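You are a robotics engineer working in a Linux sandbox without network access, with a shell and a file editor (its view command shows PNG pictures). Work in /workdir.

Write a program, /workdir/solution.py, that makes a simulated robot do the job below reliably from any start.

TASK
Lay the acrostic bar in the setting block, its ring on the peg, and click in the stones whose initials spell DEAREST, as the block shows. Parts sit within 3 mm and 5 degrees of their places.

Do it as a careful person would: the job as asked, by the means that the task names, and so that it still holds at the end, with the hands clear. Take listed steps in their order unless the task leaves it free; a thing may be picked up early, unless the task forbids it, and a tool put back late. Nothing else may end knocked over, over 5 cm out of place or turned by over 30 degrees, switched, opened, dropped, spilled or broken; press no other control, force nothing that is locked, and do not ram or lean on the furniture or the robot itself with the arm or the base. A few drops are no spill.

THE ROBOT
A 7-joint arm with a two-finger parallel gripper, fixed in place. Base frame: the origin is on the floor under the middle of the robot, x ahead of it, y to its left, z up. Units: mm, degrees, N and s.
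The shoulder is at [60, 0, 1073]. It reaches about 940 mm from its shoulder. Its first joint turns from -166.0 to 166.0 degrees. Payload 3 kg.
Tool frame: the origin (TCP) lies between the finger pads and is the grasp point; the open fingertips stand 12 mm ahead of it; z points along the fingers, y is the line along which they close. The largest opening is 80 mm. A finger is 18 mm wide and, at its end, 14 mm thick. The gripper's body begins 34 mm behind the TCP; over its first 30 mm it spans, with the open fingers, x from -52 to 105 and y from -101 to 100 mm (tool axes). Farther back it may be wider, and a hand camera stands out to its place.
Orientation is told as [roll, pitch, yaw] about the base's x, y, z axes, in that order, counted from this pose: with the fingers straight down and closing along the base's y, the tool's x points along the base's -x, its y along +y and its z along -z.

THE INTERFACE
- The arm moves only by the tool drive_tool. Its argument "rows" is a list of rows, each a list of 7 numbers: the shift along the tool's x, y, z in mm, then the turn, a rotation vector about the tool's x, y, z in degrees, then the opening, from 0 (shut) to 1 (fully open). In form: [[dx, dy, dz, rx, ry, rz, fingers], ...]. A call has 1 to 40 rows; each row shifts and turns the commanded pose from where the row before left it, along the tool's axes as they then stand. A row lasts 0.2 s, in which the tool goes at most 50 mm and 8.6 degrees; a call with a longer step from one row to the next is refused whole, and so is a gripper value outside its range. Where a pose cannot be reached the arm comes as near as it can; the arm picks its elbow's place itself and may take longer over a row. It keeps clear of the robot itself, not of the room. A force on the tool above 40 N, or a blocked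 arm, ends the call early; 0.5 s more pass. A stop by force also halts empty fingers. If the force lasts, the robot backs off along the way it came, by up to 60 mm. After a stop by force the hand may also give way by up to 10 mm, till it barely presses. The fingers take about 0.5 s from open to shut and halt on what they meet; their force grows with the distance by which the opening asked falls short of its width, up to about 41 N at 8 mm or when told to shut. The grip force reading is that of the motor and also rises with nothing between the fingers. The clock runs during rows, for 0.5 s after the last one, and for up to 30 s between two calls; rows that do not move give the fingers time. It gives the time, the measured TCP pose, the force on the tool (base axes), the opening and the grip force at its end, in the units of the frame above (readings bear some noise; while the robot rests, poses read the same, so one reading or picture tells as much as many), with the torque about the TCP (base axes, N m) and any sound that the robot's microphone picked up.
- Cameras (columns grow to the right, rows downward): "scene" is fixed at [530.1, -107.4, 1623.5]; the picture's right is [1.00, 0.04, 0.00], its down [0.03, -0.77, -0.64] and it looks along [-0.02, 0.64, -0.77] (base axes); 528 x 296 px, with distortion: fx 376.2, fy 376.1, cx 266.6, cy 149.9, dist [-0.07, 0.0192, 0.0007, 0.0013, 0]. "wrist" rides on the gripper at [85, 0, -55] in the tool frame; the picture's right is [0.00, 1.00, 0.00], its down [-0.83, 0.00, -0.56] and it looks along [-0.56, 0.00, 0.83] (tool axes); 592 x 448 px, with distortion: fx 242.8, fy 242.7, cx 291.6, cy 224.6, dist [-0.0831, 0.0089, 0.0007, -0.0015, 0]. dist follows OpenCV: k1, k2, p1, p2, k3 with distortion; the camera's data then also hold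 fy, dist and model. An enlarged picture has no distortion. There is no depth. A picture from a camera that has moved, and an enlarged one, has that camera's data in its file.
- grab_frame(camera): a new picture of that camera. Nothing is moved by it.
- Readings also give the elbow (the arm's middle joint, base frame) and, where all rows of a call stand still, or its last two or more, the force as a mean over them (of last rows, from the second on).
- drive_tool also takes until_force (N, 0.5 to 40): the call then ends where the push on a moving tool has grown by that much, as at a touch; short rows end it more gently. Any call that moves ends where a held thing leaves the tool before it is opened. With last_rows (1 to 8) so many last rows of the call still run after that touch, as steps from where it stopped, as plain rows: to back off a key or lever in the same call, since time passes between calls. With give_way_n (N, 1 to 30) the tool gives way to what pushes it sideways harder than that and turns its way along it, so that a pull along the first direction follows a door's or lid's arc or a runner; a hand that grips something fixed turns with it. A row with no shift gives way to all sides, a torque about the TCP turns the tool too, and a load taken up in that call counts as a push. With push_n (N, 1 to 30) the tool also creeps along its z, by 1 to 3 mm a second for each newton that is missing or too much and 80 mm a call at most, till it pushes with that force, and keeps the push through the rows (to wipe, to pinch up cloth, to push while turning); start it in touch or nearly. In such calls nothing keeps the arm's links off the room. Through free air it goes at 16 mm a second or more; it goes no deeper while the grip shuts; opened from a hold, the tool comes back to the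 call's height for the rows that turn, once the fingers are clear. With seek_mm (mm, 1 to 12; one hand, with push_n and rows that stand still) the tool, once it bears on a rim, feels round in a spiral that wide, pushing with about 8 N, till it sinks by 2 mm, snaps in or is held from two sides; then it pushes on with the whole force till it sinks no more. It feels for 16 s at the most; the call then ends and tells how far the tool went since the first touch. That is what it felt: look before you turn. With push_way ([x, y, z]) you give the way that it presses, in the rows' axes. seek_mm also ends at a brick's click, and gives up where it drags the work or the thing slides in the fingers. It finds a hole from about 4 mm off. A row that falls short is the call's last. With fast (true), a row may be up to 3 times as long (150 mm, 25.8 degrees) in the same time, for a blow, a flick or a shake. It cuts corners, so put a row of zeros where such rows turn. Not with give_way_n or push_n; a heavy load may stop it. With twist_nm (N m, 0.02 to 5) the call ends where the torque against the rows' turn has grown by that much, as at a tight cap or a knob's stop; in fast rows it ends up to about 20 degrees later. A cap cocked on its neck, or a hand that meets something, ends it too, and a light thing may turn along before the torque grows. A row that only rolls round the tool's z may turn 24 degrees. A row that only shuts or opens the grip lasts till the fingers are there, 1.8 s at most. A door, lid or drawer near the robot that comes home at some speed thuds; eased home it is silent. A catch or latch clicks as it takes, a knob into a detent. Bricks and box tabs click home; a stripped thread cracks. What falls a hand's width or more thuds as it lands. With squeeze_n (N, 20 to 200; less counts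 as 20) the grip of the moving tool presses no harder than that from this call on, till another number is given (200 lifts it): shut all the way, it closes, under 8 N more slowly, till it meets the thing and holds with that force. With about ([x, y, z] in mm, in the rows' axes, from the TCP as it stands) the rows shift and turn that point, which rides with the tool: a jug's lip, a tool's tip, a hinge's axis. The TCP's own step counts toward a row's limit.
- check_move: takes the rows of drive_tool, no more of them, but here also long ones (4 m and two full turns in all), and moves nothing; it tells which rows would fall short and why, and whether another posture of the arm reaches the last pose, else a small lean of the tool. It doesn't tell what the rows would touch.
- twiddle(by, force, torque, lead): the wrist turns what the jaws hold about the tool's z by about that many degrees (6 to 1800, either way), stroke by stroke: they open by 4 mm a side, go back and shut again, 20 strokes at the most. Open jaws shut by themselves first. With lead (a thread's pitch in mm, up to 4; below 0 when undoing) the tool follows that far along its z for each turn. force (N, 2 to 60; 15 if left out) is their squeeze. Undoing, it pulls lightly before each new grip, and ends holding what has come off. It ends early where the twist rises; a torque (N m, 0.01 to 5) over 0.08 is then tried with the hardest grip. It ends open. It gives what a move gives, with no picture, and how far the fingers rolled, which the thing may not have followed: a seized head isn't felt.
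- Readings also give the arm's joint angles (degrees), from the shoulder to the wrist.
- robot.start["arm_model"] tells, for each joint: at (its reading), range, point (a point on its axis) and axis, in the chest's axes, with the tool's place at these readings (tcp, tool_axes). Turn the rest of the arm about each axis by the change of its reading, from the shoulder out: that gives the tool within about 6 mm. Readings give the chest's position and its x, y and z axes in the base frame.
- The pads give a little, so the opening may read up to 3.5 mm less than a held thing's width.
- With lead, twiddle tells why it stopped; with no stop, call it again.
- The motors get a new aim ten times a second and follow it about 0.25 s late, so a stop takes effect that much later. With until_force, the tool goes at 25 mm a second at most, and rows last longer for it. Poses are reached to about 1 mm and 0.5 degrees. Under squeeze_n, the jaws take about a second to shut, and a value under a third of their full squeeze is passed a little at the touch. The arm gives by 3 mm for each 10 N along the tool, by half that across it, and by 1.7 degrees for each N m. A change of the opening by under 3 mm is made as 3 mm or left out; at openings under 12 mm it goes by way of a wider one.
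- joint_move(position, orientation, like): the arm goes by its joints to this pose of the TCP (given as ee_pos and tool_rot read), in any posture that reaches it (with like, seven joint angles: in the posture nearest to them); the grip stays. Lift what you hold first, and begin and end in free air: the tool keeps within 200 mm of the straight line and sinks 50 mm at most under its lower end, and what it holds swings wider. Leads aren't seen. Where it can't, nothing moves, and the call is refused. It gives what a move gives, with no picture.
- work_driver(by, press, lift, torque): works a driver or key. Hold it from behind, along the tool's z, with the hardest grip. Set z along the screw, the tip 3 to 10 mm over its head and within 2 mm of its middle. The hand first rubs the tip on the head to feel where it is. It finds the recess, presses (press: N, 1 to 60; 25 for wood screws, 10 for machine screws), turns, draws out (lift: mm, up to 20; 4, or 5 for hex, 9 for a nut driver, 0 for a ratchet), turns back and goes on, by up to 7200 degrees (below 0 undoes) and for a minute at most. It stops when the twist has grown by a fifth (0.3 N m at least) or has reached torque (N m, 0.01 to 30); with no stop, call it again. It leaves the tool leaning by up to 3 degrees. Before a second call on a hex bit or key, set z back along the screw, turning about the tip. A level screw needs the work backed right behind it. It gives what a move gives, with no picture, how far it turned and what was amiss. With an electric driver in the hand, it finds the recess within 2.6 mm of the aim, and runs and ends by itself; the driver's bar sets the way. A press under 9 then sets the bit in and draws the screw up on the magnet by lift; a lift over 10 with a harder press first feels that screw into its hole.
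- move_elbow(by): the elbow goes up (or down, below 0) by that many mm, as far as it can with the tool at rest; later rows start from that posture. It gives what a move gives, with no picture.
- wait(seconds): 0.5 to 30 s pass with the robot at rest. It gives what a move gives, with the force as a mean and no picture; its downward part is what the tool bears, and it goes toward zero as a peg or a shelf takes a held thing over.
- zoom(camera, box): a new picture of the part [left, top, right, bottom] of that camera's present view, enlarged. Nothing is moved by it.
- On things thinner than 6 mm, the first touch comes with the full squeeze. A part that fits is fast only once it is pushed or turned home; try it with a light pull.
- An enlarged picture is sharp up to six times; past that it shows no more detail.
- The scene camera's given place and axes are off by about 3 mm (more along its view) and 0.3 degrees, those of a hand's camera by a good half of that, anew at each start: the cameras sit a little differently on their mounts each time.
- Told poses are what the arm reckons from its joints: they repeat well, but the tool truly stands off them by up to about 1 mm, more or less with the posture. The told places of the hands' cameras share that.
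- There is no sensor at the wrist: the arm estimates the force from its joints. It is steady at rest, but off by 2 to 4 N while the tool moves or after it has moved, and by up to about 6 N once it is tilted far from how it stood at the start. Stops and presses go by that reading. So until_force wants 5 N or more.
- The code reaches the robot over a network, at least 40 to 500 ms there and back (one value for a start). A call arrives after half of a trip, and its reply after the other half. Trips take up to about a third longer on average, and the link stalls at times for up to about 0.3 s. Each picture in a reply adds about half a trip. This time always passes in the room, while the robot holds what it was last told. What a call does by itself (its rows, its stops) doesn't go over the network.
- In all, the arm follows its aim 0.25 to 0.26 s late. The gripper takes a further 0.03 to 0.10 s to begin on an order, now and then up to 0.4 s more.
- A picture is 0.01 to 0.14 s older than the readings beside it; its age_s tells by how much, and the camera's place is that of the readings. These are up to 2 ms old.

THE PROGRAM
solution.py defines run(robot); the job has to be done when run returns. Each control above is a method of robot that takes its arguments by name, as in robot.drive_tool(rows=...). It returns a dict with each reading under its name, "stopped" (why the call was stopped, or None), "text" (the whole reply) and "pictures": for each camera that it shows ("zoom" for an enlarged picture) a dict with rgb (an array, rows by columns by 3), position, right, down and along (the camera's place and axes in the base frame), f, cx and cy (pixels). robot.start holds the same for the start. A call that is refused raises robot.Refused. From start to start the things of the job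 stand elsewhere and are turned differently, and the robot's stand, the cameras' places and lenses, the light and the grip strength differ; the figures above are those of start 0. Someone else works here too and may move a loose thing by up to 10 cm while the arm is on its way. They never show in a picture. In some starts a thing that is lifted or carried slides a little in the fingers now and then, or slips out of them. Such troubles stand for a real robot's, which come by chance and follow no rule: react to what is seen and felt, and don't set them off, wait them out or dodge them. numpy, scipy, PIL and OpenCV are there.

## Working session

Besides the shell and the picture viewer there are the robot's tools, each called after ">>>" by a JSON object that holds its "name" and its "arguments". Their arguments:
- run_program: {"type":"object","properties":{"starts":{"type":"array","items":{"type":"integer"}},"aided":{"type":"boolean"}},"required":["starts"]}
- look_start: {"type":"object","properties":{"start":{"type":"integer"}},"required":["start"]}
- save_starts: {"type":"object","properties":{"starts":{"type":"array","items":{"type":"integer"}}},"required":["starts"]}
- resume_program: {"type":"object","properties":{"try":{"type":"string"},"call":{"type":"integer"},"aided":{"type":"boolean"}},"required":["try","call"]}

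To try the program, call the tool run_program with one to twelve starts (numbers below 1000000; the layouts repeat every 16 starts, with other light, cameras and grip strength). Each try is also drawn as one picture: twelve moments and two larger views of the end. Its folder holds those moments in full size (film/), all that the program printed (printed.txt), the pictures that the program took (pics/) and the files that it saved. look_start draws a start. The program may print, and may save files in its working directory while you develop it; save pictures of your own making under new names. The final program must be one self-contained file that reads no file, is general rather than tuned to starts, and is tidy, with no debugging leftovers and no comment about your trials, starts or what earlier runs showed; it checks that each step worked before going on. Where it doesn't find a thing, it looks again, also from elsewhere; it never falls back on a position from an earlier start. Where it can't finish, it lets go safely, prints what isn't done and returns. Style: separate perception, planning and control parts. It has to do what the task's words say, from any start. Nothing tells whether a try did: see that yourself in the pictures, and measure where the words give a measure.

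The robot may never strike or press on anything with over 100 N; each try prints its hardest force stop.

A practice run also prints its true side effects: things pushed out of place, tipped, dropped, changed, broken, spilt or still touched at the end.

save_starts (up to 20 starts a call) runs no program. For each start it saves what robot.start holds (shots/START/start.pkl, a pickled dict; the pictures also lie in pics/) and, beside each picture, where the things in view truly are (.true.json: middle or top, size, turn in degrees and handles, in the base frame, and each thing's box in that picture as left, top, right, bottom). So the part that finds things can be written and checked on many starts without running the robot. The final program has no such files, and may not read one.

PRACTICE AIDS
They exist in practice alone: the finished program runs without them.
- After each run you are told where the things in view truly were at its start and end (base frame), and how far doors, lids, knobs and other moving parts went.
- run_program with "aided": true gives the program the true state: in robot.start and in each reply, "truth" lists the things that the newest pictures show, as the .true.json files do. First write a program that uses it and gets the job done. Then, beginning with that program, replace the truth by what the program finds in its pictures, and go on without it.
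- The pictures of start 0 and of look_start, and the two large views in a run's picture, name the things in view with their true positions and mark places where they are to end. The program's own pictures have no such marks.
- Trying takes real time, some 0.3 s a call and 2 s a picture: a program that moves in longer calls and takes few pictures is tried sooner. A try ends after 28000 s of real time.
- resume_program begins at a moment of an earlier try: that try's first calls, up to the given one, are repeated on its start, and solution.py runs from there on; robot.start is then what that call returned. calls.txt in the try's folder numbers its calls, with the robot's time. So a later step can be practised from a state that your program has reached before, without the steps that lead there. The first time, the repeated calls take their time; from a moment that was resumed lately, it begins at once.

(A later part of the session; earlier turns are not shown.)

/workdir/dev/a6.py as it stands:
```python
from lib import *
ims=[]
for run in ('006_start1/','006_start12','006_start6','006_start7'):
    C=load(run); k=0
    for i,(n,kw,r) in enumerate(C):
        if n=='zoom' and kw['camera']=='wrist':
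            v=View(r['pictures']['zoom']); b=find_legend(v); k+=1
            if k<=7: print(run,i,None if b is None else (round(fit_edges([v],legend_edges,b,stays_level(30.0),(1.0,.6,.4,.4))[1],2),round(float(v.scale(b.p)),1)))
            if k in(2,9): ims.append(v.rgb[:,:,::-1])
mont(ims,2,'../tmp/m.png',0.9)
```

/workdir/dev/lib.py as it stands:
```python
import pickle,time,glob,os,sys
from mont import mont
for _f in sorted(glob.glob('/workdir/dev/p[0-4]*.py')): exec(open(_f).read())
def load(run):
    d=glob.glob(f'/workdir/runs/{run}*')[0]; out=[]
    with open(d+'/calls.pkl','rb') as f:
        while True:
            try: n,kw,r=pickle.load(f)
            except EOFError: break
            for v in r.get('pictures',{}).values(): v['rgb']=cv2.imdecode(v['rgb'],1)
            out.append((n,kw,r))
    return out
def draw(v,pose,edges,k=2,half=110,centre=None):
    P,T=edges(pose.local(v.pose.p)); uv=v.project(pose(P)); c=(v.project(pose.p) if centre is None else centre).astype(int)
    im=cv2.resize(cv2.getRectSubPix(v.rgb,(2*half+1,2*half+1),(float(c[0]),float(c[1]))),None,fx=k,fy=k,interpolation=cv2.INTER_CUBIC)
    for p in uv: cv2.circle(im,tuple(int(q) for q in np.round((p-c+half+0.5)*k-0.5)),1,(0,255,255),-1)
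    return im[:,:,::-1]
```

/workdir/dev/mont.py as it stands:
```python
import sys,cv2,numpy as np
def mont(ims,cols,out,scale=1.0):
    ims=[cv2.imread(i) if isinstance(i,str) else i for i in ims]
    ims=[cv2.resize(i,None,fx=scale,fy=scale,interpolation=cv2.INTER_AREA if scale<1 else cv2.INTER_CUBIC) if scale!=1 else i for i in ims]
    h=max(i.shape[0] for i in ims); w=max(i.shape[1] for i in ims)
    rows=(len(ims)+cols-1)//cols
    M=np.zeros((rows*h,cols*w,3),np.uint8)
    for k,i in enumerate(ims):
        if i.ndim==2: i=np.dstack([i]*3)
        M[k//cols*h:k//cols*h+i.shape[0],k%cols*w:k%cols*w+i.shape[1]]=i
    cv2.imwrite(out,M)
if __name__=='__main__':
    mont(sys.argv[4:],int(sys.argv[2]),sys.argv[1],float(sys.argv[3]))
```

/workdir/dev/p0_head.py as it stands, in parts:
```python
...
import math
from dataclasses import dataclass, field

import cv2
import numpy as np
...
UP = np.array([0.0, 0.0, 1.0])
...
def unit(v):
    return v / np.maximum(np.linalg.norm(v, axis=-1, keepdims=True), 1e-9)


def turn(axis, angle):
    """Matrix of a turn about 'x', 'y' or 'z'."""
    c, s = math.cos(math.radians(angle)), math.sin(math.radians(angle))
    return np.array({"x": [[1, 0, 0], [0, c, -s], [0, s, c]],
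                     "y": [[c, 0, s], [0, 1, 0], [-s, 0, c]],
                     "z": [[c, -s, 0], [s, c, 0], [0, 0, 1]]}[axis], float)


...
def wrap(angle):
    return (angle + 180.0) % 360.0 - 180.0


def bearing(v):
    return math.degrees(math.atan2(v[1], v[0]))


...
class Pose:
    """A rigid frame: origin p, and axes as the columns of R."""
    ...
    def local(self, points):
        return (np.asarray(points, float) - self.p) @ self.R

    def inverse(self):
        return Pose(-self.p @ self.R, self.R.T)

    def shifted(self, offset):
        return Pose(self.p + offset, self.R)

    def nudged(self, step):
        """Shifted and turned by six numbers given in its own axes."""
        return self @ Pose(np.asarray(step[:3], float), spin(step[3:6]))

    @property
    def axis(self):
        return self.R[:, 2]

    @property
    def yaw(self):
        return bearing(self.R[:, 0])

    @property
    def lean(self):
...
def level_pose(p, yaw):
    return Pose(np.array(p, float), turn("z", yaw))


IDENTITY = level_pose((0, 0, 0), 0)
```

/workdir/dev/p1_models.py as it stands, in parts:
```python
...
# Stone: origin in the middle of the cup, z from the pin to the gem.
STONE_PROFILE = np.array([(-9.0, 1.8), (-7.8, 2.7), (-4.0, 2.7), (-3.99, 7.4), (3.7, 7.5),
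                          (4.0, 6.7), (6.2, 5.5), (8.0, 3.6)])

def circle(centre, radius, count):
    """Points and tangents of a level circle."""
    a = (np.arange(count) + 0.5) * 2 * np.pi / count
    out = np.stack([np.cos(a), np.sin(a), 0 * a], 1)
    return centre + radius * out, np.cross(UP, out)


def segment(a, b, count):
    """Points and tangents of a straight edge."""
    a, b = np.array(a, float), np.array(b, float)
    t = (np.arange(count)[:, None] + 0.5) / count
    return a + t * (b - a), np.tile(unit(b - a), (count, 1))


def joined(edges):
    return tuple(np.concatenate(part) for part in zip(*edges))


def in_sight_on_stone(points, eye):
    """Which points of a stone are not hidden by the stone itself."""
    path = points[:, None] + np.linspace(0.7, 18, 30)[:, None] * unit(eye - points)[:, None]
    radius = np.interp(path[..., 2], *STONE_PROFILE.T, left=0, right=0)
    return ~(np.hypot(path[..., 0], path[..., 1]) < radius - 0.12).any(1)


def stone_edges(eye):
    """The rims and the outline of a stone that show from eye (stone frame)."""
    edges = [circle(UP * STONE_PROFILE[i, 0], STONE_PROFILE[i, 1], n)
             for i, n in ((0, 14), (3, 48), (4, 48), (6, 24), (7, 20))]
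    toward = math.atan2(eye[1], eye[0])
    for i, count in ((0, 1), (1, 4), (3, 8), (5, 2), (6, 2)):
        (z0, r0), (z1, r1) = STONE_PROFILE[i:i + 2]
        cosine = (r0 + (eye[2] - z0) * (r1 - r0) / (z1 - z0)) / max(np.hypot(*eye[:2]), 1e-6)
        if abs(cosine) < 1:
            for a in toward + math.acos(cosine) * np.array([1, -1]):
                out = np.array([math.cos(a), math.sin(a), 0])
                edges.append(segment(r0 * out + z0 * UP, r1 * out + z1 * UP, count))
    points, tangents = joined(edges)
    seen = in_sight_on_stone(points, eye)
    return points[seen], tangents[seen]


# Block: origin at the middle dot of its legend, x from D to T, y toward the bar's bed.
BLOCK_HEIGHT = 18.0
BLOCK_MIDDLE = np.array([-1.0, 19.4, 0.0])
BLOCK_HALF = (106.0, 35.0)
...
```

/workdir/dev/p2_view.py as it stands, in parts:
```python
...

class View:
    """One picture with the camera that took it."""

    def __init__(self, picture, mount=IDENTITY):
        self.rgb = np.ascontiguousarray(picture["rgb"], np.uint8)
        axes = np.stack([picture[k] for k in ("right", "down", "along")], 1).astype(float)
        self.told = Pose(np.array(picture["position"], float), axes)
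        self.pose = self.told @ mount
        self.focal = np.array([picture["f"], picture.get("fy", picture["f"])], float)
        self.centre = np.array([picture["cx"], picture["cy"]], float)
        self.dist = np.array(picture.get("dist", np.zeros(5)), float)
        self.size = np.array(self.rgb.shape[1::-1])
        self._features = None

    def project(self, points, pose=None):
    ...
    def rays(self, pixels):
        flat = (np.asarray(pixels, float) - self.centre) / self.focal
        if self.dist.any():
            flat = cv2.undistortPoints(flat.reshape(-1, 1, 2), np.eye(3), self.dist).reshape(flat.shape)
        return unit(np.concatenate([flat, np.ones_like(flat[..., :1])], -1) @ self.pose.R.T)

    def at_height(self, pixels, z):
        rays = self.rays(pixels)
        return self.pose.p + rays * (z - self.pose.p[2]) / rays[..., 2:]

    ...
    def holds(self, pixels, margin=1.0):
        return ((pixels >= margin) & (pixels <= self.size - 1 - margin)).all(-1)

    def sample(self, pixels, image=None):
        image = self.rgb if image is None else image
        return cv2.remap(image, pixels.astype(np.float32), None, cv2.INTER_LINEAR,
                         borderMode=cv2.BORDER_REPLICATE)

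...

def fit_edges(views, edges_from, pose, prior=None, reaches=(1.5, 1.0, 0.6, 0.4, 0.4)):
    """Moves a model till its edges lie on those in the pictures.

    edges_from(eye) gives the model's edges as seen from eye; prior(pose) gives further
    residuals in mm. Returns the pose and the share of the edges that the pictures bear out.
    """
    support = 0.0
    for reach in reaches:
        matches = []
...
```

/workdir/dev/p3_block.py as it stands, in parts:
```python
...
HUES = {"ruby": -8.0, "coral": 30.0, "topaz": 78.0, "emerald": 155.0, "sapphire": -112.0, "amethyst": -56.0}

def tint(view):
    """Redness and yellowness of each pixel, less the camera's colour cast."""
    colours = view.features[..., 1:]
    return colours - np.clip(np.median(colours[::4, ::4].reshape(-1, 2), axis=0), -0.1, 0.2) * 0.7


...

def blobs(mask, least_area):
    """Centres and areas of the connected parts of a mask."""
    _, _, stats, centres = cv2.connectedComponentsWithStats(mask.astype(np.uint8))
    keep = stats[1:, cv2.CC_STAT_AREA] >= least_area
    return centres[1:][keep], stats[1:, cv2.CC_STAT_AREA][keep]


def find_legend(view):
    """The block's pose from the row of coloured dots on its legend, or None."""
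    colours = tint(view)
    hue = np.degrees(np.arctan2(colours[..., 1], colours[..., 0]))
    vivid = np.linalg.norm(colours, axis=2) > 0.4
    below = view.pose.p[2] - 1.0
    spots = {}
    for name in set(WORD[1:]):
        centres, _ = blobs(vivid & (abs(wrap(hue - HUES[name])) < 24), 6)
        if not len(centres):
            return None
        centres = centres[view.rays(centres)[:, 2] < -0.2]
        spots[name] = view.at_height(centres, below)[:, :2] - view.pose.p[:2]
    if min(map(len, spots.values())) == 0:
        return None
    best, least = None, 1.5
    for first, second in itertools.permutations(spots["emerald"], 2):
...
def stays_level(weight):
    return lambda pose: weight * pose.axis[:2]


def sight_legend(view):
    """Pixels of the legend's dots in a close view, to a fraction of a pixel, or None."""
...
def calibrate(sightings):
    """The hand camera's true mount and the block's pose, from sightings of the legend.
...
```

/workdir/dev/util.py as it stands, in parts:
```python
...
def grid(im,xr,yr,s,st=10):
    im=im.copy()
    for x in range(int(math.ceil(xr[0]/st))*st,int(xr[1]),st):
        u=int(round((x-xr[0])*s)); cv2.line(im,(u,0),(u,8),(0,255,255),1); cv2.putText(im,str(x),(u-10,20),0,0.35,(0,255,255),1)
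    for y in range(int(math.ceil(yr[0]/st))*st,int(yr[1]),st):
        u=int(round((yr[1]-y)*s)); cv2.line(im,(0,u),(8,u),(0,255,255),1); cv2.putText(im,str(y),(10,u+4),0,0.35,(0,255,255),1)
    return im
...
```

View /workdir/tmp/m.png

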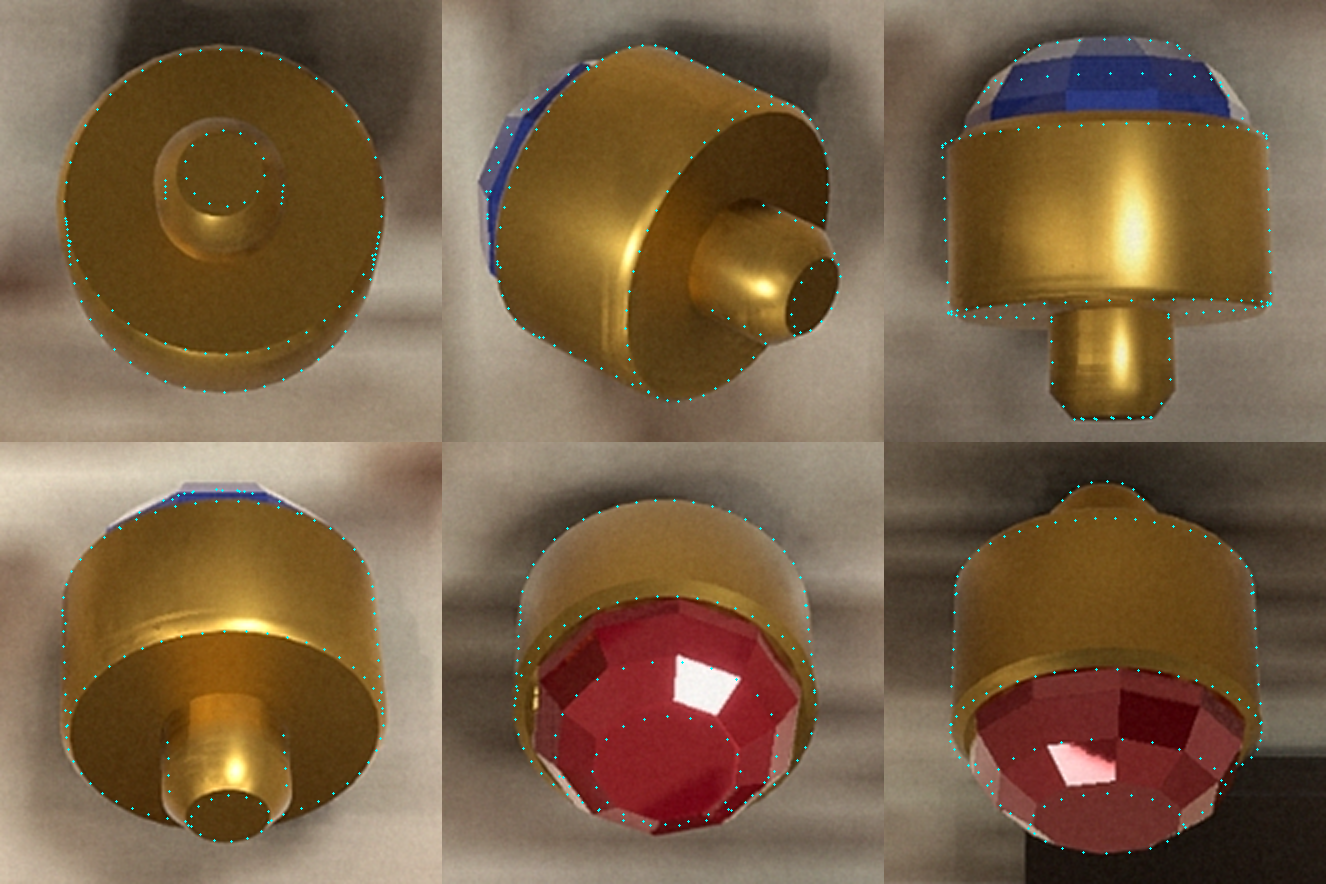

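```bash
cd /workdir/dev; sed -i "s#d=glob.glob(f'/workdir/runs/{run}\*')\[0\]#d='/workdir/runs/'+run#" lib.py; rm ../tmp/m.png; python3 a6.py | tr '\n' ';'
```

```text
006_start1/ 3 (0.36, 2.5);006_start1/ 5 (0.49, 4.3);006_start1/ 7 (0.45, 4.2);006_start1/ 9 (0.49, 4.0);006_start1/ 11 (0.39, 3.1);006_start1/ 13 (0.48, 4.4);006_start1/ 15 (0.68, 5.3);006_start12 4 (0.36, 2.5);006_start12 6 (0.48, 4.2);006_start12 8 (0.44, 4.0);006_start12 10 (0.45, 3.4);006_start12 12 (0.42, 3.1);006_start12 14 (0.5, 4.3);006_start12 16 (0.59, 4.8);006_start6 3 (0.49, 2.5);006_start6 5 (0.7, 4.3);006_start6 7 (0.63, 4.1);006_start6 9 (0.66, 3.6);006_start6 11 (0.58, 3.1);006_start6 13 (0.7, 4.2);006_start6 15 (0.85, 4.9);006_start7 3 (0.44, 2.4);006_start7 5 (0.65, 4.1);006_start7 7 (0.66, 4.2);006_start7 9 (0.66, 4.4);006_start7 11 (0.84, 5.4);006_start7 13 None;006_start7 15 (0.28, 1.2);
```

View /workdir/tmp/m.png

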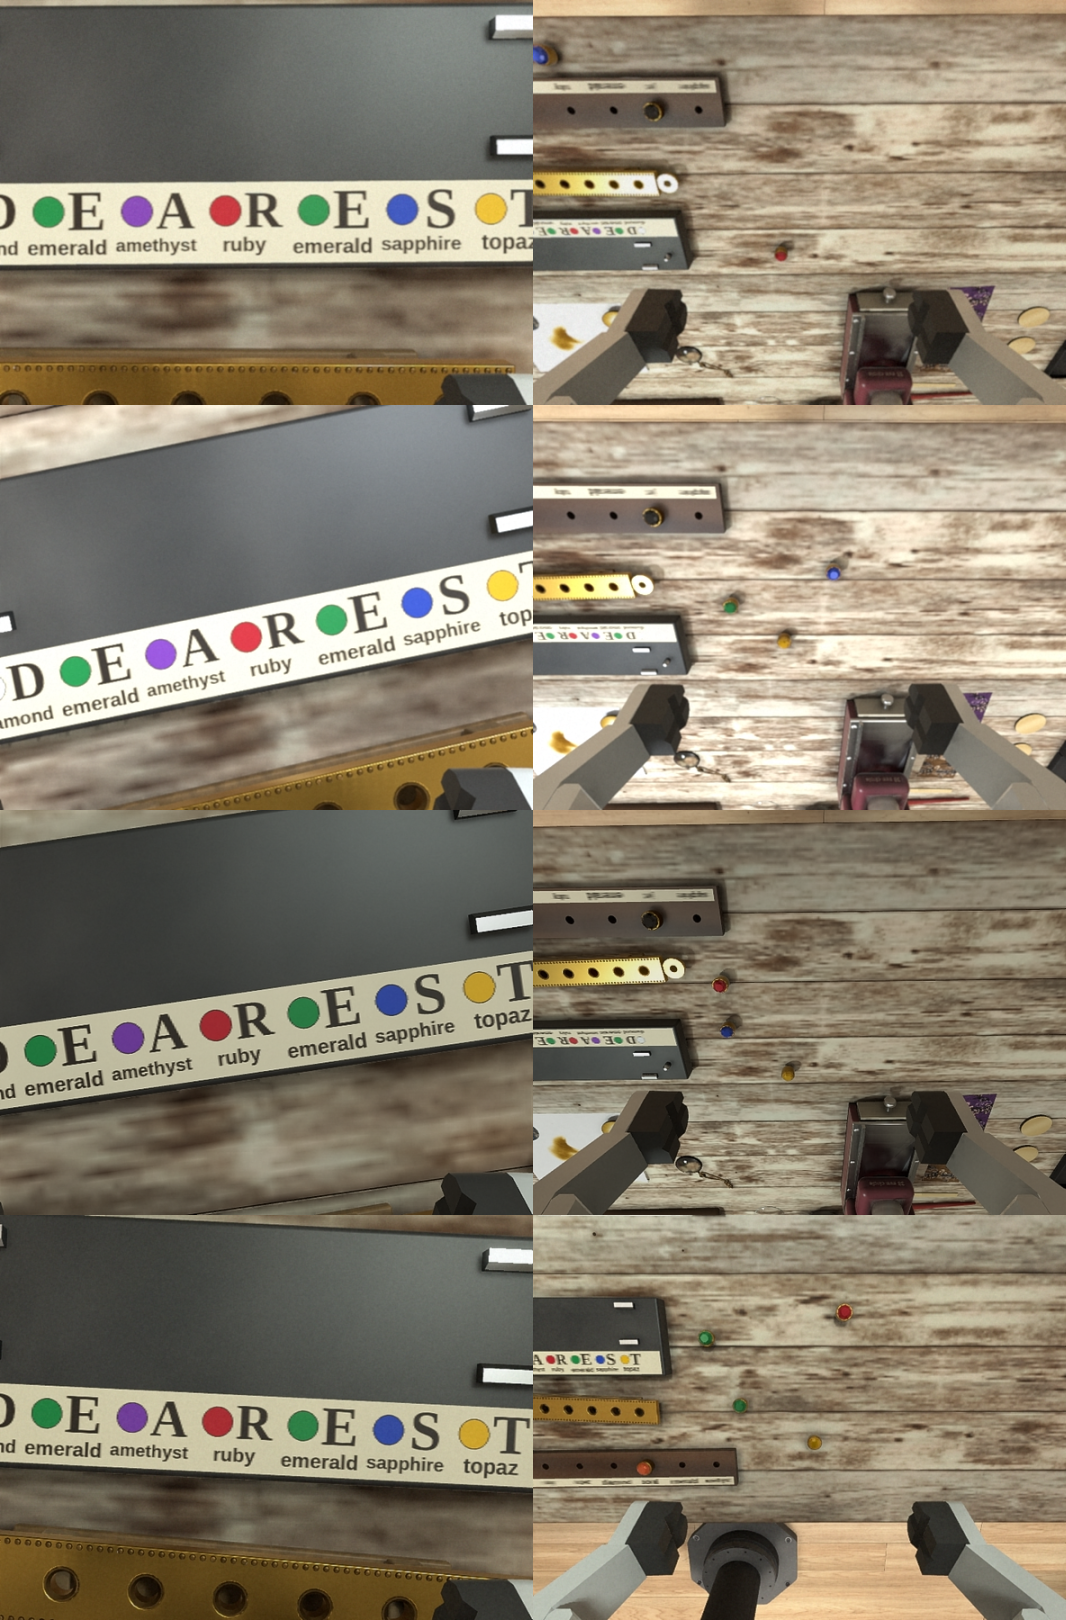

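```bash
cd /workdir/dev; python3 - <<'EOF'
s=open('p2_view.py').read()
a=s.index('    @property\n    def features'); b=s.index('def fit_edges')
new='''    @cached_property
    def smooth(self):
        return cv2.GaussianBlur(self.rgb.astype(np.float32), (0, 0), 1.0)

    @cached_property
    def opponent(self):
        """Brightness and two colour differences, in which edges are sought."""
        return self.smooth @ np.float32([[1 / 3, 1, 0], [1 / 3, -1, 1], [1 / 3, 0, -1]])

    @cached_property
    def features(self):
        """Log brightness, redness and yellowness; the last two without the colour cast."""
        r, g, b = np.moveaxis(np.log(self.smooth + 10.0), -1, 0)
        features = np.stack([(r + g + b) / 3, r - g, g - b], -1)
        usual = np.median(features[::4, ::4, 1:].reshape(-1, 2), axis=0)
        features[..., 1:] -= 0.7 * np.clip(usual, -0.1, 0.2)
        return features

    @cached_property
    def gold(self):
        """Near 1 on gold, near 0 on wood, steel and paper."""
        redness, yellowness = self.features[..., 1], self.features[..., 2]
        return np.clip((yellowness - redness - 0.12) / 0.25, 0, 1) * (redness > -0.2)

    @cached_property
    def edge_maps(self):
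        """For each of eight directions, how clearly a sharp edge faces that way."""
        fine, broad = self.opponent, cv2.GaussianBlur(self.opponent, (0, 0), 3.0)
        gx, gy = (cv2.Sobel(fine - broad, cv2.CV_32F, *d) / 4 for d in ((1, 0), (0, 1)))
        along, across = (gx * gx - gy * gy).sum(2), 2 * (gx * gy).sum(2)
        energy = np.hypot(along, across) + 1e-6
        strength = energy / (energy + (EDGE_STEP * (broad[..., 0] + 25)) ** 2)
        return [strength * np.maximum((along * math.cos(a) + across * math.sin(a)) / energy, 0) ** 2
                for a in np.arange(8) * np.pi / 4]


def edge_pixels(view, points, tangents):
    """Where model edges fall in a picture, with their normals there."""
    pixels = view.project(points)
    along = unit(view.project(points + 0.1 * tangents) - pixels)
    return pixels, along[:, ::-1] * (1, -1)


def find_edges(view, points, tangents, reach):
    """Searches across model edges for the nearest sharp step in the picture.

    Returns the pixels found, the normals searched along, and each step's strength (0 to 1).
    """
    pixels, normals = edge_pixels(view, points, tangents)
    span = max(2.0, reach * float(np.median(view.scale(points))))
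    steps = np.arange(-math.ceil(span) - 5, math.ceil(span) + 5.1, 0.5)
    lines = pixels[:, None] + steps[:, None] * normals[:, None]
    sideways = normals[:, None, ::-1] * (1.5, -1.5)
    profile = sum(view.sample(lines + k * sideways, view.opponent) for k in (-1, 0, 1)) / 3
    fine = np.linalg.norm(profile[:, 12:-8] - profile[:, 8:-12], axis=2)
    broad = np.linalg.norm(profile[:, 20:] - profile[:, :-20], axis=2) / 5
    sharp = np.maximum(fine - broad, 0) / (profile[:, 10:-10, 0] + 25)
    steps = steps[10:-10]
    merit = np.sqrt(sharp) * np.exp(-0.5 * (steps / span) ** 2)
    merit[:, 1:-1] *= (fine[:, 1:-1] >= fine[:, 2:]) & (fine[:, 1:-1] >= fine[:, :-2])
    rows, best = np.arange(len(points)), 1 + merit[:, 1:-1].argmax(1)
    before, peak, after = (fine[rows, best + k] for k in (-1, 0, 1))
    offset = steps[best] + np.clip(0.25 * (after - before) / (2 * peak - before - after + 1e-6), -0.5, 0.5)
    strength = sharp[rows, best] ** 2 * (merit[rows, best] > 0)
    strength = strength / (strength + EDGE_STEP ** 2) * view.holds(pixels, 4)
    return pixels + offset[:, None] * normals, normals, strength


def slide_to_edges(view, edges_from, poses, span, gold_from=None):
    """Slides each guessed pose level, by up to span, to where its edges fit best.

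    gold_from(eye) may give model points that should look golden.
    Returns (score, pose) pairs, the best first.
    """
    scale = float(view.scale(poses[0].p))
    stride = max(1, round(0.35 * scale))
    reach = stride * math.ceil(span * scale / stride)
    slack = np.ones((2 * stride - 1, 2 * stride - 1), np.uint8)
    maps = [cv2.GaussianBlur(cv2.dilate(m, slack), (0, 0), 0.7 * stride) for m in view.edge_maps]
    maps = [np.pad(m, reach) for m in maps + [view.gold]]

    def summed(pixels, layers):
        total = np.zeros((2 * reach // stride + 1,) * 2, np.float32)
        shown = view.holds(pixels)
        for (u, v), layer in zip(np.rint(pixels[shown]).astype(int), layers[shown]):
            total += maps[layer][v:v + 2 * reach + 1:stride, u:u + 2 * reach + 1:stride]
        return total / max(len(pixels), 1)

    results = []
    for pose in poses:
        eye = pose.local(view.pose.p)
        points, tangents = edges_from(eye)
        pixels, normals = edge_pixels(view, pose(points), tangents @ pose.R.T)
        score = summed(pixels, np.rint(np.arctan2(normals[:, 1], normals[:, 0]) * 8 / np.pi).astype(int) % 8)
        if gold_from:
            pixels = view.project(pose(gold_from(eye)))
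            score += 0.3 * summed(pixels, np.full(len(pixels), 8))
        v, u = np.unravel_index(score.argmax(), score.shape)
        middle = view.project(pose.p) + stride * np.array([u, v]) - reach
        results.append((float(score.max()), Pose(view.at_height(middle, pose.p[2]), pose.R)))
    return sorted(results, key=lambda result: -result[0])


'''
s=s[:a]+new+s[b:]
s=s.replace("        self._features = None\n","").replace('class View:','EDGE_STEP = 0.03    # a step of this share of the brightness counts as half an edge\n\n\nclass View:')
s=s.replace('''def sample(self, pixels, image=None):
        image = self.rgb if image is None else image
        return''','''def sample(self, pixels, image):
        return''')
open('p2_view.py','w').write(s)
s=open('p0_head.py').read().replace('from dataclasses import dataclass, field\n','from dataclasses import dataclass, field\nfrom functools import cached_property\n'); open('p0_head.py','w').write(s)
s=open('p3_block.py').read()
a=s.index('def tint'); b=s.index('def blobs')
s=s[:a]+'''def hue_and_chroma(features):
    redness, yellowness = features[..., 1], features[..., 2]
    return np.degrees(np.arctan2(yellowness, redness)), np.hypot(redness, yellowness)


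'''+s[b:]
s=s.replace('''    colours = tint(view)
    hue = np.degrees(np.arctan2(colours[..., 1], colours[..., 0]))
    vivid = np.linalg.norm(colours, axis=2) > 0.4
''','''    hue, chroma = hue_and_chroma(view.features)
''').replace("blobs(vivid & ","blobs((chroma > 0.4) & ")
open('p3_block.py','w').write(s)
s=open('p1_models.py').read()
a=s.index('STONE_PROFILE ='); b=s.index('def circle')
s=s[:a]+'''STONE_PROFILE = np.array([(-9.0, 1.9), (-7.8, 2.85), (-4.0, 2.85), (-3.99, 7.2), (-3.5, 7.5),
                          (3.3, 7.5), (3.99, 6.9), (4.0, 6.6), (6.2, 5.6), (8.0, 3.6)])


'''+s[b:]
s=s.replace("((0, 14), (3, 48), (4, 48), (6, 24), (7, 20))","((0, 16), (3, 44), (5, 44), (7, 44), (8, 16), (9, 20))").replace("((0, 1), (1, 4), (3, 8), (5, 2), (6, 2))","((0, 1), (1, 4), (4, 7), (7, 2), (8, 2))")
s=s.replace('''
# Block: origin''','''
def stone_surface(eye, heights):
    """Points on a stone's side at these heights that face eye (stone frame)."""
    points, normals = [], []
    for z in heights:
        below, radius, above = np.interp(z + np.array([-0.1, 0, 0.1]), *STONE_PROFILE.T)
        ring, tangents = circle(z * UP, radius, 20)
        points.append(ring)
        normals.append(unit(np.cross(tangents, UP) + UP * (below - above) / 0.2))
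    points, normals = np.concatenate(points), np.concatenate(normals)
    points = points[(normals * unit(eye - points)).sum(1) > 0.3]
    return points[in_sight_on_stone(points, eye)]


def stone_metal(eye):
    """Points of a stone's golden cup and pin that show from eye."""
    if eye[2] < -0.3 * np.linalg.norm(eye):
        ends = np.concatenate([circle(-4 * UP, radius, 16)[0] for radius in (4.0, 6.0)])
    else:
        ends = circle(3.7 * UP, 7.1, 20)[0]
    return np.concatenate([stone_surface(eye, (-6.0, -2.5, 0.0, 2.5)), ends[in_sight_on_stone(ends, eye)]])


def stone_gem(eye):
    """Points of a stone's gem that show from eye."""
    points = stone_surface(eye, (4.8, 5.6, 6.8, 7.5))
    if eye[2] > 0.3 * np.linalg.norm(eye):
        points = np.concatenate([points] + [circle(8 * UP, radius, 12)[0] for radius in (1.2, 2.6)])
    return points


def resting_height(lean):
    """How high the cup's middle is when a stone leans that much on a level top."""
    heights, radii = STONE_PROFILE.T
    return float(np.max(radii * math.sin(math.radians(lean)) - heights * math.cos(math.radians(lean))))


# The leans in which a stone can rest: on its pin, on pin and cup, on its side, on the gem's
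# flank, on the gem's top.
RESTING_LEANS = (0.0, 46.0, 90.0, 132.0, 180.0)


# Block: origin''')
open('p1_models.py','w').write(s)
EOF
python3 a6.py | tr '\n' ';'
cat > a7.py <<'EOF'
from lib import *
from util import grid
C=load('006_start6')
S=[]
for n,kw,r in C[:16]:
    if n=='zoom' and kw['camera']=='wrist':
        v=View(r['pictures']['zoom']); s=sight_legend(v); S.append((v,*s))
M,B,e=calibrate(S); print(M.p,B.p,B.yaw,e)
V=[View(r['pictures']['zoom'],M) for n,kw,r in C[16:] if n=='zoom']
def ortho(v,z,xr,yr,s):
    X,Y=np.meshgrid(np.arange(*xr,1/s),np.arange(yr[1],yr[0],-1/s))
    uv=v.project(B(np.stack([X,Y,0*X+z],-1))); return grid(v.sample(uv,v.rgb)*v.holds(uv)[...,None].astype(np.uint8),xr,yr,s,10)[:,:,::-1]
mont([ortho(V[2],-8,(-175,175),(-165,-95),4),ortho(V[3],-8,(-175,175),(-165,-95),4)],1,'../tmp/m.png')
EOF
python3 a7.py
```

```text
006_start1/ 3 (0.62, 2.5);006_start1/ 5 (0.86, 4.3);006_start1/ 7 (0.8, 4.2);006_start1/ 9 (0.86, 4.0);006_start1/ 11 (0.73, 3.1);006_start1/ 13 (0.88, 4.4);006_start1/ 15 (0.94, 5.3);006_start12 4 (0.55, 2.5);006_start12 6 (0.79, 4.2);006_start12 8 (0.82, 4.0);006_start12 10 (0.75, 3.4);006_start12 12 (0.76, 3.1);006_start12 14 (0.84, 4.3);006_start12 16 (0.92, 4.8);006_start6 3 (0.91, 2.5);006_start6 5 (0.97, 4.3);006_start6 7 (0.97, 4.1);006_start6 9 (0.96, 3.6);006_start6 11 (0.95, 3.1);006_start6 13 (0.97, 4.2);006_start6 15 (0.98, 4.9);006_start7 3 (0.87, 2.4);006_start7 5 (0.95, 4.1);006_start7 7 (0.96, 4.2);006_start7 9 (0.96, 4.4);006_start7 11 (0.97, 5.4);006_start7 13 None;006_start7 15 (0.44, 1.2);[0.26336791 0.02764023 0.02153448] [676.2298952  462.82641073 778.43490134] -45.02270935498366 0.11310513244298594
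```

View /workdir/tmp/m.png

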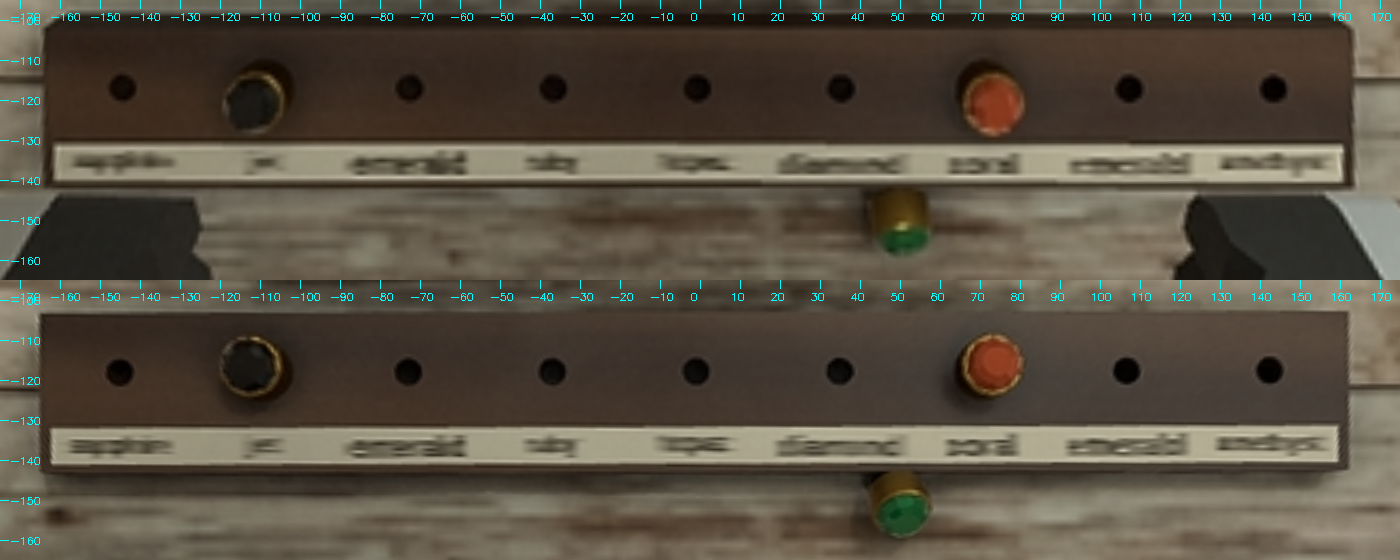

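```bash
cd /workdir/dev; cat >> p1_models.py <<'EOF'

# The rest on which the bar lies at first.
REST_HALF = (65.0, 12.0)
REST_HEIGHT = 11.0

# Stone stand: origin in the middle of its top, the name strip toward -y.
STAND_HALF = (164.0, 20.0)
STAND_HEIGHT = 10.0
STAND_STRIP = (-18.5, -9.0)


def stand_edges(_eye):
    x, y = STAND_HALF
    return joined([segment((-x, v, 0), (x, v, 0), 30) for v in (*STAND_STRIP, y)]
                  + [segment((u, -y, 0), (u, y, 0), 10) for u in (-x, x)]
                  + [circle((36.0 * i, 5.0, 0), 3.1, 10) for i in range(-4, 5)])

EOF
cat > p4_things.py <<'EOF'

# ======================================================================
# Perception: the bar, the stand and the stones
# ======================================================================

def inside(pose, half, points, margin=0.0):
    """Which points lie over a rectangle."""
    return (abs(pose.local(points)[..., :2]) <= np.add(half, margin)).all(-1)


def top_view(views, layer_of, middle, z, ignore=()):
    """Lays the pictures onto a level plane, in cells of 2 mm.

    Returns the mean of layer_of(view) and the cells' places; ignore holds rectangles to blank.
    """
    steps = np.arange(-500.0, 500.0, 2.0)
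    x, y = np.meshgrid(middle[0] + steps, middle[1] + steps)
    cells = np.stack([x, y, np.full_like(x, z)], -1)
    total, count = np.zeros(x.shape, np.float32), np.zeros(x.shape, np.float32)
    for view in views:
        pixels = view.project(cells)
        shown = view.holds(pixels)
        total += shown * view.sample(pixels, layer_of(view))
        count += shown
    for pose, half in ignore:
        total[inside(pose, half, cells, 6.0)] = 0
    return total / np.maximum(count, 1), cells


def best_match(layer, cells, pattern, radius, yaws):
    """Where and at which yaw pattern(x, y) agrees best with a top view: (agreement, pose)."""
    steps = np.arange(-radius, radius + 1, 2.0)
    offsets = np.stack(np.meshgrid(steps, steps), -1)
    best = (-np.inf, None)
    for yaw in yaws:
        kernel = pattern(*np.moveaxis(offsets @ turn("z", yaw)[:2, :2], -1, 0)).astype(np.float32)
        score = cv2.filter2D(layer, -1, kernel, borderType=cv2.BORDER_CONSTANT)
        if score.max() > best[0]:
            best = float(score.max()), level_pose(cells.reshape(-1, 3)[score.argmax()], yaw)
    return best


def contrast(light, dark):
    return light / light.sum() - dark / dark.sum()


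def spot_bar(views, block):
    """The rough middle and direction of the golden bar, or None."""
    def pattern(x, y):
        return contrast((abs(x) < 92) & (abs(y) < 12),
                        (abs(x) < 112) & (abs(y) < 24) & ((abs(x) > 98) | (abs(y) > 14)))

    layer, cells = top_view(views, lambda view: view.gold, block.p, block.p[2] - 2)
    score, pose = best_match(layer, cells, pattern, 116, np.arange(0, 180, 3.0))
    return pose if score > 0.25 else None


def find_bar(view, rough, heights):
    """The bar's pose in a close view, given its rough place: (pose, support)."""
    guesses = [level_pose((*rough.p[:2], z), rough.yaw + flip + swing).nudged((9.0, 0, 0, 0, 0, 0))
               for z in heights for flip in (0, 180) for swing in (-3, -1.5, 0, 1.5, 3)]
    slid = slide_to_edges(view, bar_edges, guesses, 14.0)
    return max((fit_edges([view], bar_edges, pose, stays_level(8.0), (2.5, 1.5, 1.0, 0.6, 0.4, 0.4))
                for _, pose in slid[:4]), key=lambda fit: fit[1])


def find_stand(views, block, bar):
    """The pose of the dark stone stand with its light name strip, or None."""
    def pattern(x, y):
        along = abs(x) < STAND_HALF[0]
        strip = along & (y > STAND_STRIP[0]) & (y < STAND_STRIP[1])
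        wood = along & (y > STAND_STRIP[1] + 1) & (y < STAND_HALF[1])
        ends = (abs(x) > STAND_HALF[0] + 2) & (abs(x) < STAND_HALF[0] + 14) & (abs(y) < STAND_HALF[1])
        return contrast(strip, wood) + 0.3 * contrast(ends, wood)

    def brightness(view):
        return np.clip(view.features[..., 0] - np.median(view.features[..., 0]), -0.8, 0.2)

    z = block.p[2] - BLOCK_HEIGHT + STAND_HEIGHT
    known = [(block.nudged((*BLOCK_MIDDLE, 0, 0, 0)), BLOCK_HALF), (bar, (105.0, 12.0))]
    layer, cells = top_view(views, brightness, block.p, z, known)
    score, pose = best_match(layer, cells, pattern, 182, np.arange(0, 360, 2.0))
    if score < 0.35:
        return None
    pose, _ = fit_edges(views, stand_edges, pose, lambda p: np.append(200 * p.axis[:2], 10 * (p.p[2] - z)),
                        (4.0, 3.0, 2.0, 1.5, 1.0))
    return level_pose(pose.p, pose.yaw)


def gem_by_colour(features):
    """The kind of gem with these colours, or None if they are not vivid."""
    hue, chroma = hue_and_chroma(np.median(features, axis=0))
    return min(HUES, key=lambda name: abs(wrap(hue - HUES[name]))) if chroma > 0.35 else None


def spot_stones(view, z, outlines):
    """Golden or vivid patches of a stone's size: a list of (place, likely kind or None).

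    outlines holds the corner points of things whose colours are to be passed over.
    """
    hue, chroma = hue_and_chroma(view.features)
    gem = (chroma > 0.45) & ((abs(wrap(hue - 60)) > 50) | ((chroma > 0.8) & (hue < 45)))
    mask = (gem | (view.gold > 0.6)).astype(np.uint8)
    for corners in outlines:
        cv2.fillConvexPoly(mask, cv2.convexHull(np.rint(view.project(corners)).astype(np.int32)), 0)
    mask = cv2.morphologyEx(mask, cv2.MORPH_CLOSE, np.ones((3, 3), np.uint8))
    count, labels = cv2.connectedComponents(mask)
    found = []
    for label in range(1, count):
        part = labels == label
        middle, sides, _ = cv2.minAreaRect(cv2.findNonZero(part.astype(np.uint8)))
        if not view.holds(np.array(middle), 0.4 * max(sides)) or view.rays(middle)[2] > -0.3:
            continue
        place = view.at_height(middle, z)
        scale = view.scale(place)
        if min(sides) > 5.5 * scale and 11 * scale < max(sides) < 40 * scale and part.sum() > 20 * scale ** 2:
            coloured = (part & gem).sum() > 25 * scale ** 2
            found.append((place, gem_by_colour(view.features[part & gem]) if coloured else None))
    return found


def stone_at(p, lean, toward):
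    return Pose(np.array(p, float), turn("z", toward) @ turn("y", lean))


def gold_share(views, pose):
    """How golden the pictures are where a stone at this pose has its cup."""
    shares = []
    for view in views:
        points = stone_metal(pose.local(view.pose.p))
        if len(points):
            shares.append(view.sample(view.project(pose(points))[None], view.gold).mean())
    return float(np.mean(shares)) if shares else 0.0


def gem_kind(views, pose):
    """The kind of the stone at this pose, or None if too little of its gem shows."""
    colours, light = [], []
    for view in views:
        points = stone_gem(pose.local(view.pose.p))
        if len(points):
            colours.extend(view.sample(view.project(pose(points))[None], view.features)[0])
            light.extend([np.median(view.features[..., 0])] * len(points))
    if len(colours) < 20:
        return None
    colours = np.array(colours)
    return gem_by_colour(colours) or ("diamond" if np.median(colours[:, 0] - light) > -0.4 else "jet")


def fit_stone(views, guesses, prior, span):
    """The best of the guessed stone poses, refined: (pose, merit from 0 to 1)."""
    best = None, 0.0
    for _, guess in slide_to_edges(views[-1], stone_edges, guesses, span, stone_metal)[:6]:
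        pose, support = fit_edges(views, stone_edges, guess, prior)
        merit = support * (0.5 + 0.5 * gold_share(views, pose))
        if merit > best[1]:
            best = pose, merit
    return best


def find_stone(views, place, ground, span=9.0):
    """The pose of the stone that lies near place on a top at height ground: (pose, merit)."""
    guesses = [stone_at((*place[:2], ground + resting_height(lean)), lean, toward)
               for lean in RESTING_LEANS for toward in (range(0, 360, 20) if 0 < lean < 180 else (0,))]
    return fit_stone(views, guesses, lambda p: [0.7 * (p.p[2] - ground - resting_height(p.lean))], span)


def find_held_stone(view, tool, expected):
    """The pose, in the tool's frame, of the stone between the fingers: (pose, merit)."""
    def between_pads(pose):
        held = tool.inverse() @ pose
        return np.append(0.4 * (held.p - expected.p), 60 * held.axis[1])

    guesses = [tool @ Pose(expected.p, turn("y", swing) @ expected.R) for swing in range(-60, 61, 10)]
    pose, merit = fit_stone([view], guesses, between_pads, 7.0)
    return (tool.inverse() @ pose if pose else None), merit

EOF
cat > a8.py <<'EOF'
from lib import *
def corners(pose,lo,hi): return pose(list(itertools.product(*zip(lo,hi))))
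for run,ncal in (('006_start1',16),('006_start12',17),('006_start6',16),('006_start7',12)):
    C=load(run); S=[]
    for n,kw,r in C[:ncal]:
        if n=='zoom' and kw['camera']=='wrist':
            v=View(r['pictures']['zoom']); s=sight_legend(v); S.append((v,*s))
    M,B,e=calibrate(S); print(run,np.round(M.p,2),np.round(B(BLOCK_MIDDLE),1),round(B.yaw,2),round(e,2))
    V=[View(r['pictures']['zoom'],M) for n,kw,r in C[ncal:] if n=='zoom']
    T=C[0][2]['truth']
    t=time.time(); bar=spot_bar(V,B); print('bar',bar.p,bar.yaw,time.time()-t)
    t=time.time(); st=find_stand(V,B,bar); print('stand',st.p,st.yaw,time.time()-t)
    outl=[corners(B,(-80,-6,0),(80,6,0)),corners(bar,(-100,-15,-6),(100,15,0))]
    for v in V:
        o=[]
        for p,k in spot_stones(v,B.p[2]-8,outl):
            th=min(T,key=lambda t:np.linalg.norm(t['centre'][:2]-p[:2])); d=np.linalg.norm(th['centre'][:2]-p[:2])
            o.append(f"{th['name'][:4]}:{str(k)[:4]}:{d:.0f}" if d<10 else f'?{str(k)[:4]}{np.round(B.local(p)[:2])}')
        print('  ',*o)
L=pickle.load(open('../runs/005_start15/log.pkl','rb'))
M=IDENTITY.nudged(pickle.load(open('../tmp/cal100.pkl','rb'))[:6])
for i,(n,r) in enumerate(L[34:41]):
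    v=View(r['pictures']['zoom'],M); t=time.time()
    p,m=find_stone([v],np.array([565,387.]) if i<4 else np.array([364,590.]),760.7); print(np.round(p.p,1),round(p.lean),round(bearing(p.axis)),round(m,2),gem_kind([v],p),round(time.time()-t,2))
EOF
python3 a8.py
```

```text
006_start1 [ 0.15 -1.22  0.69] [618.3 548.1 779.3] -45.06 0.14
bar [555.31244269 509.67240036 777.29387041] 135.0 0.5513052940368652
stand [517.75881309 448.2802207  771.27570044] -44.97984218909659 1.459594488143921
   ?amet[-453.  100.] sapp:sapp:2
   sapp:sapp:0 jet :None:1 ?amet[-438.   99.] ?None[ 11. 136.] ?None[ 88. 180.] ?ruby[-335.  240.] ?ruby[-367.  241.]
   ruby:ruby:1 topa:None:1 emer:emer:1 emer:emer:2 cora:cora:1 amet:None:1
   amet:None:1 sapp:sapp:1 emer:emer:1 emer:emer:0 topa:None:1 ruby:ruby:1 ?None[  5. 143.] ?None[274. 157.] ?None[ 99. 182.] ?ruby[-370.  242.]
   topa:None:1 emer:emer:1 emer:emer:1
   amet:None:1 emer:emer:1 emer:emer:2 topa:None:1 ?None[ -3. 137.] ?None[273. 161.] ?None[106. 183.] ?None[478. 329.]
006_start12 [ 1.02  0.76 -0.91] [ 824.8 -151.1  778.8] -89.95 0.23
bar [ 753.38182361 -158.07679792  776.84121952] 93.0 0.49802732467651367
stand [ 683.16814923 -151.76380674  770.78066767] -90.07875650308691 1.473236083984375
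   topa:None:1 emer:emer:2 ruby:ruby:1
   jet :None:1 emer:emer:2 topa:None:2 ?None[ 14. 136.] ?None[ 93. 184.]
   topa:None:3 emer:emer:3 emer:emer:2 ruby:ruby:2
   ruby:ruby:2 amet:amet:3 emer:emer:2 emer:emer:3 topa:None:3 ?None[  8. 143.] ?None[279. 160.] ?None[100. 182.]
   emer:emer:1 ruby:ruby:2
   amet:amet:2 emer:emer:2 ?None[276. 160.] ?None[109. 180.] ?None[487. 331.]
006_start6 [0.26 0.03 0.02] [689.2 477.2 778.4] -45.02 0.11
bar [604.2298952  432.82641073 776.43490134] 138.0 0.5038421154022217
stand [589.07854332 377.03262187 770.36842757] -45.0152243555207 1.4840376377105713
   ?amet[-454.  101.] topa:None:1 emer:emer:2
   topa:None:1 ?amet[-440.   99.] ?amet[-459.  127.] ?None[ 14. 135.] ?None[ 88. 180.]
   topa:None:1 sapp:sapp:1 emer:emer:1 ruby:ruby:2 amet:amet:1 emer:emer:1
   emer:emer:2 cora:cora:2 amet:amet:1 ruby:ruby:1 emer:emer:0 sapp:sapp:1 diam:None:10 topa:None:1 ?None[  6. 144.] ?None[ 98. 182.] ?ruby[-308.  192.] ?ruby[-370.  242.]
   emer:emer:1 cora:cora:3 emer:None:3
   emer:emer:2 amet:amet:0 emer:emer:1 ?None[ -4. 137.] ?None[107. 181.]
006_start7 [ 0.12 -0.22  0.89] [618.3 618.5 779.8] -45.08 0.1
bar [569.31830836 572.07928228 777.79080355] 132.0 0.48634886741638184
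stand [523.77664808 522.27225753 771.71212859] -44.274057240983005 1.475576400756836
   diam:None:1 sapp:sapp:1 amet:amet:2 ?amet[-419.   96.] ?amet[-421.  128.]
   amet:amet:1 emer:emer:1 emer:emer:1 sapp:sapp:1 topa:None:1 ?cora[  73. -110.] diam:None:1
   diam:None:1 sapp:sapp:0 emer:emer:1 emer:emer:1 ruby:ruby:3 amet:amet:1 ?ruby[-307.  130.] ?None[  7. 142.] ?None[270. 159.] ?None[ 99. 180.] ?ruby[-307.  185.] ?ruby[-364.  240.]
   emer:emer:0 emer:emer:1 topa:None:1
   topa:None:2 emer:emer:1 emer:emer:1 ruby:ruby:2 ?None[108. 180.] ?None[485. 327.]
[562.6 389.6 769.1] 131 46 0.78 None 0.2
[562.7 389.7 768.9] 132 46 0.71 None 0.19
[562.4 390.2 769.2] 135 47 0.59 sapphire 0.2
[562.4 389.6 768.9] 131 47 0.8 None 0.19
[367.5 592.5 769.7] 1 138 0.81 ruby 0.19
[367.5 592.9 769.8] 3 -133 0.57 ruby 0.18
[367.3 593.  770. ] 1 -105 0.65 ruby 0.19
```

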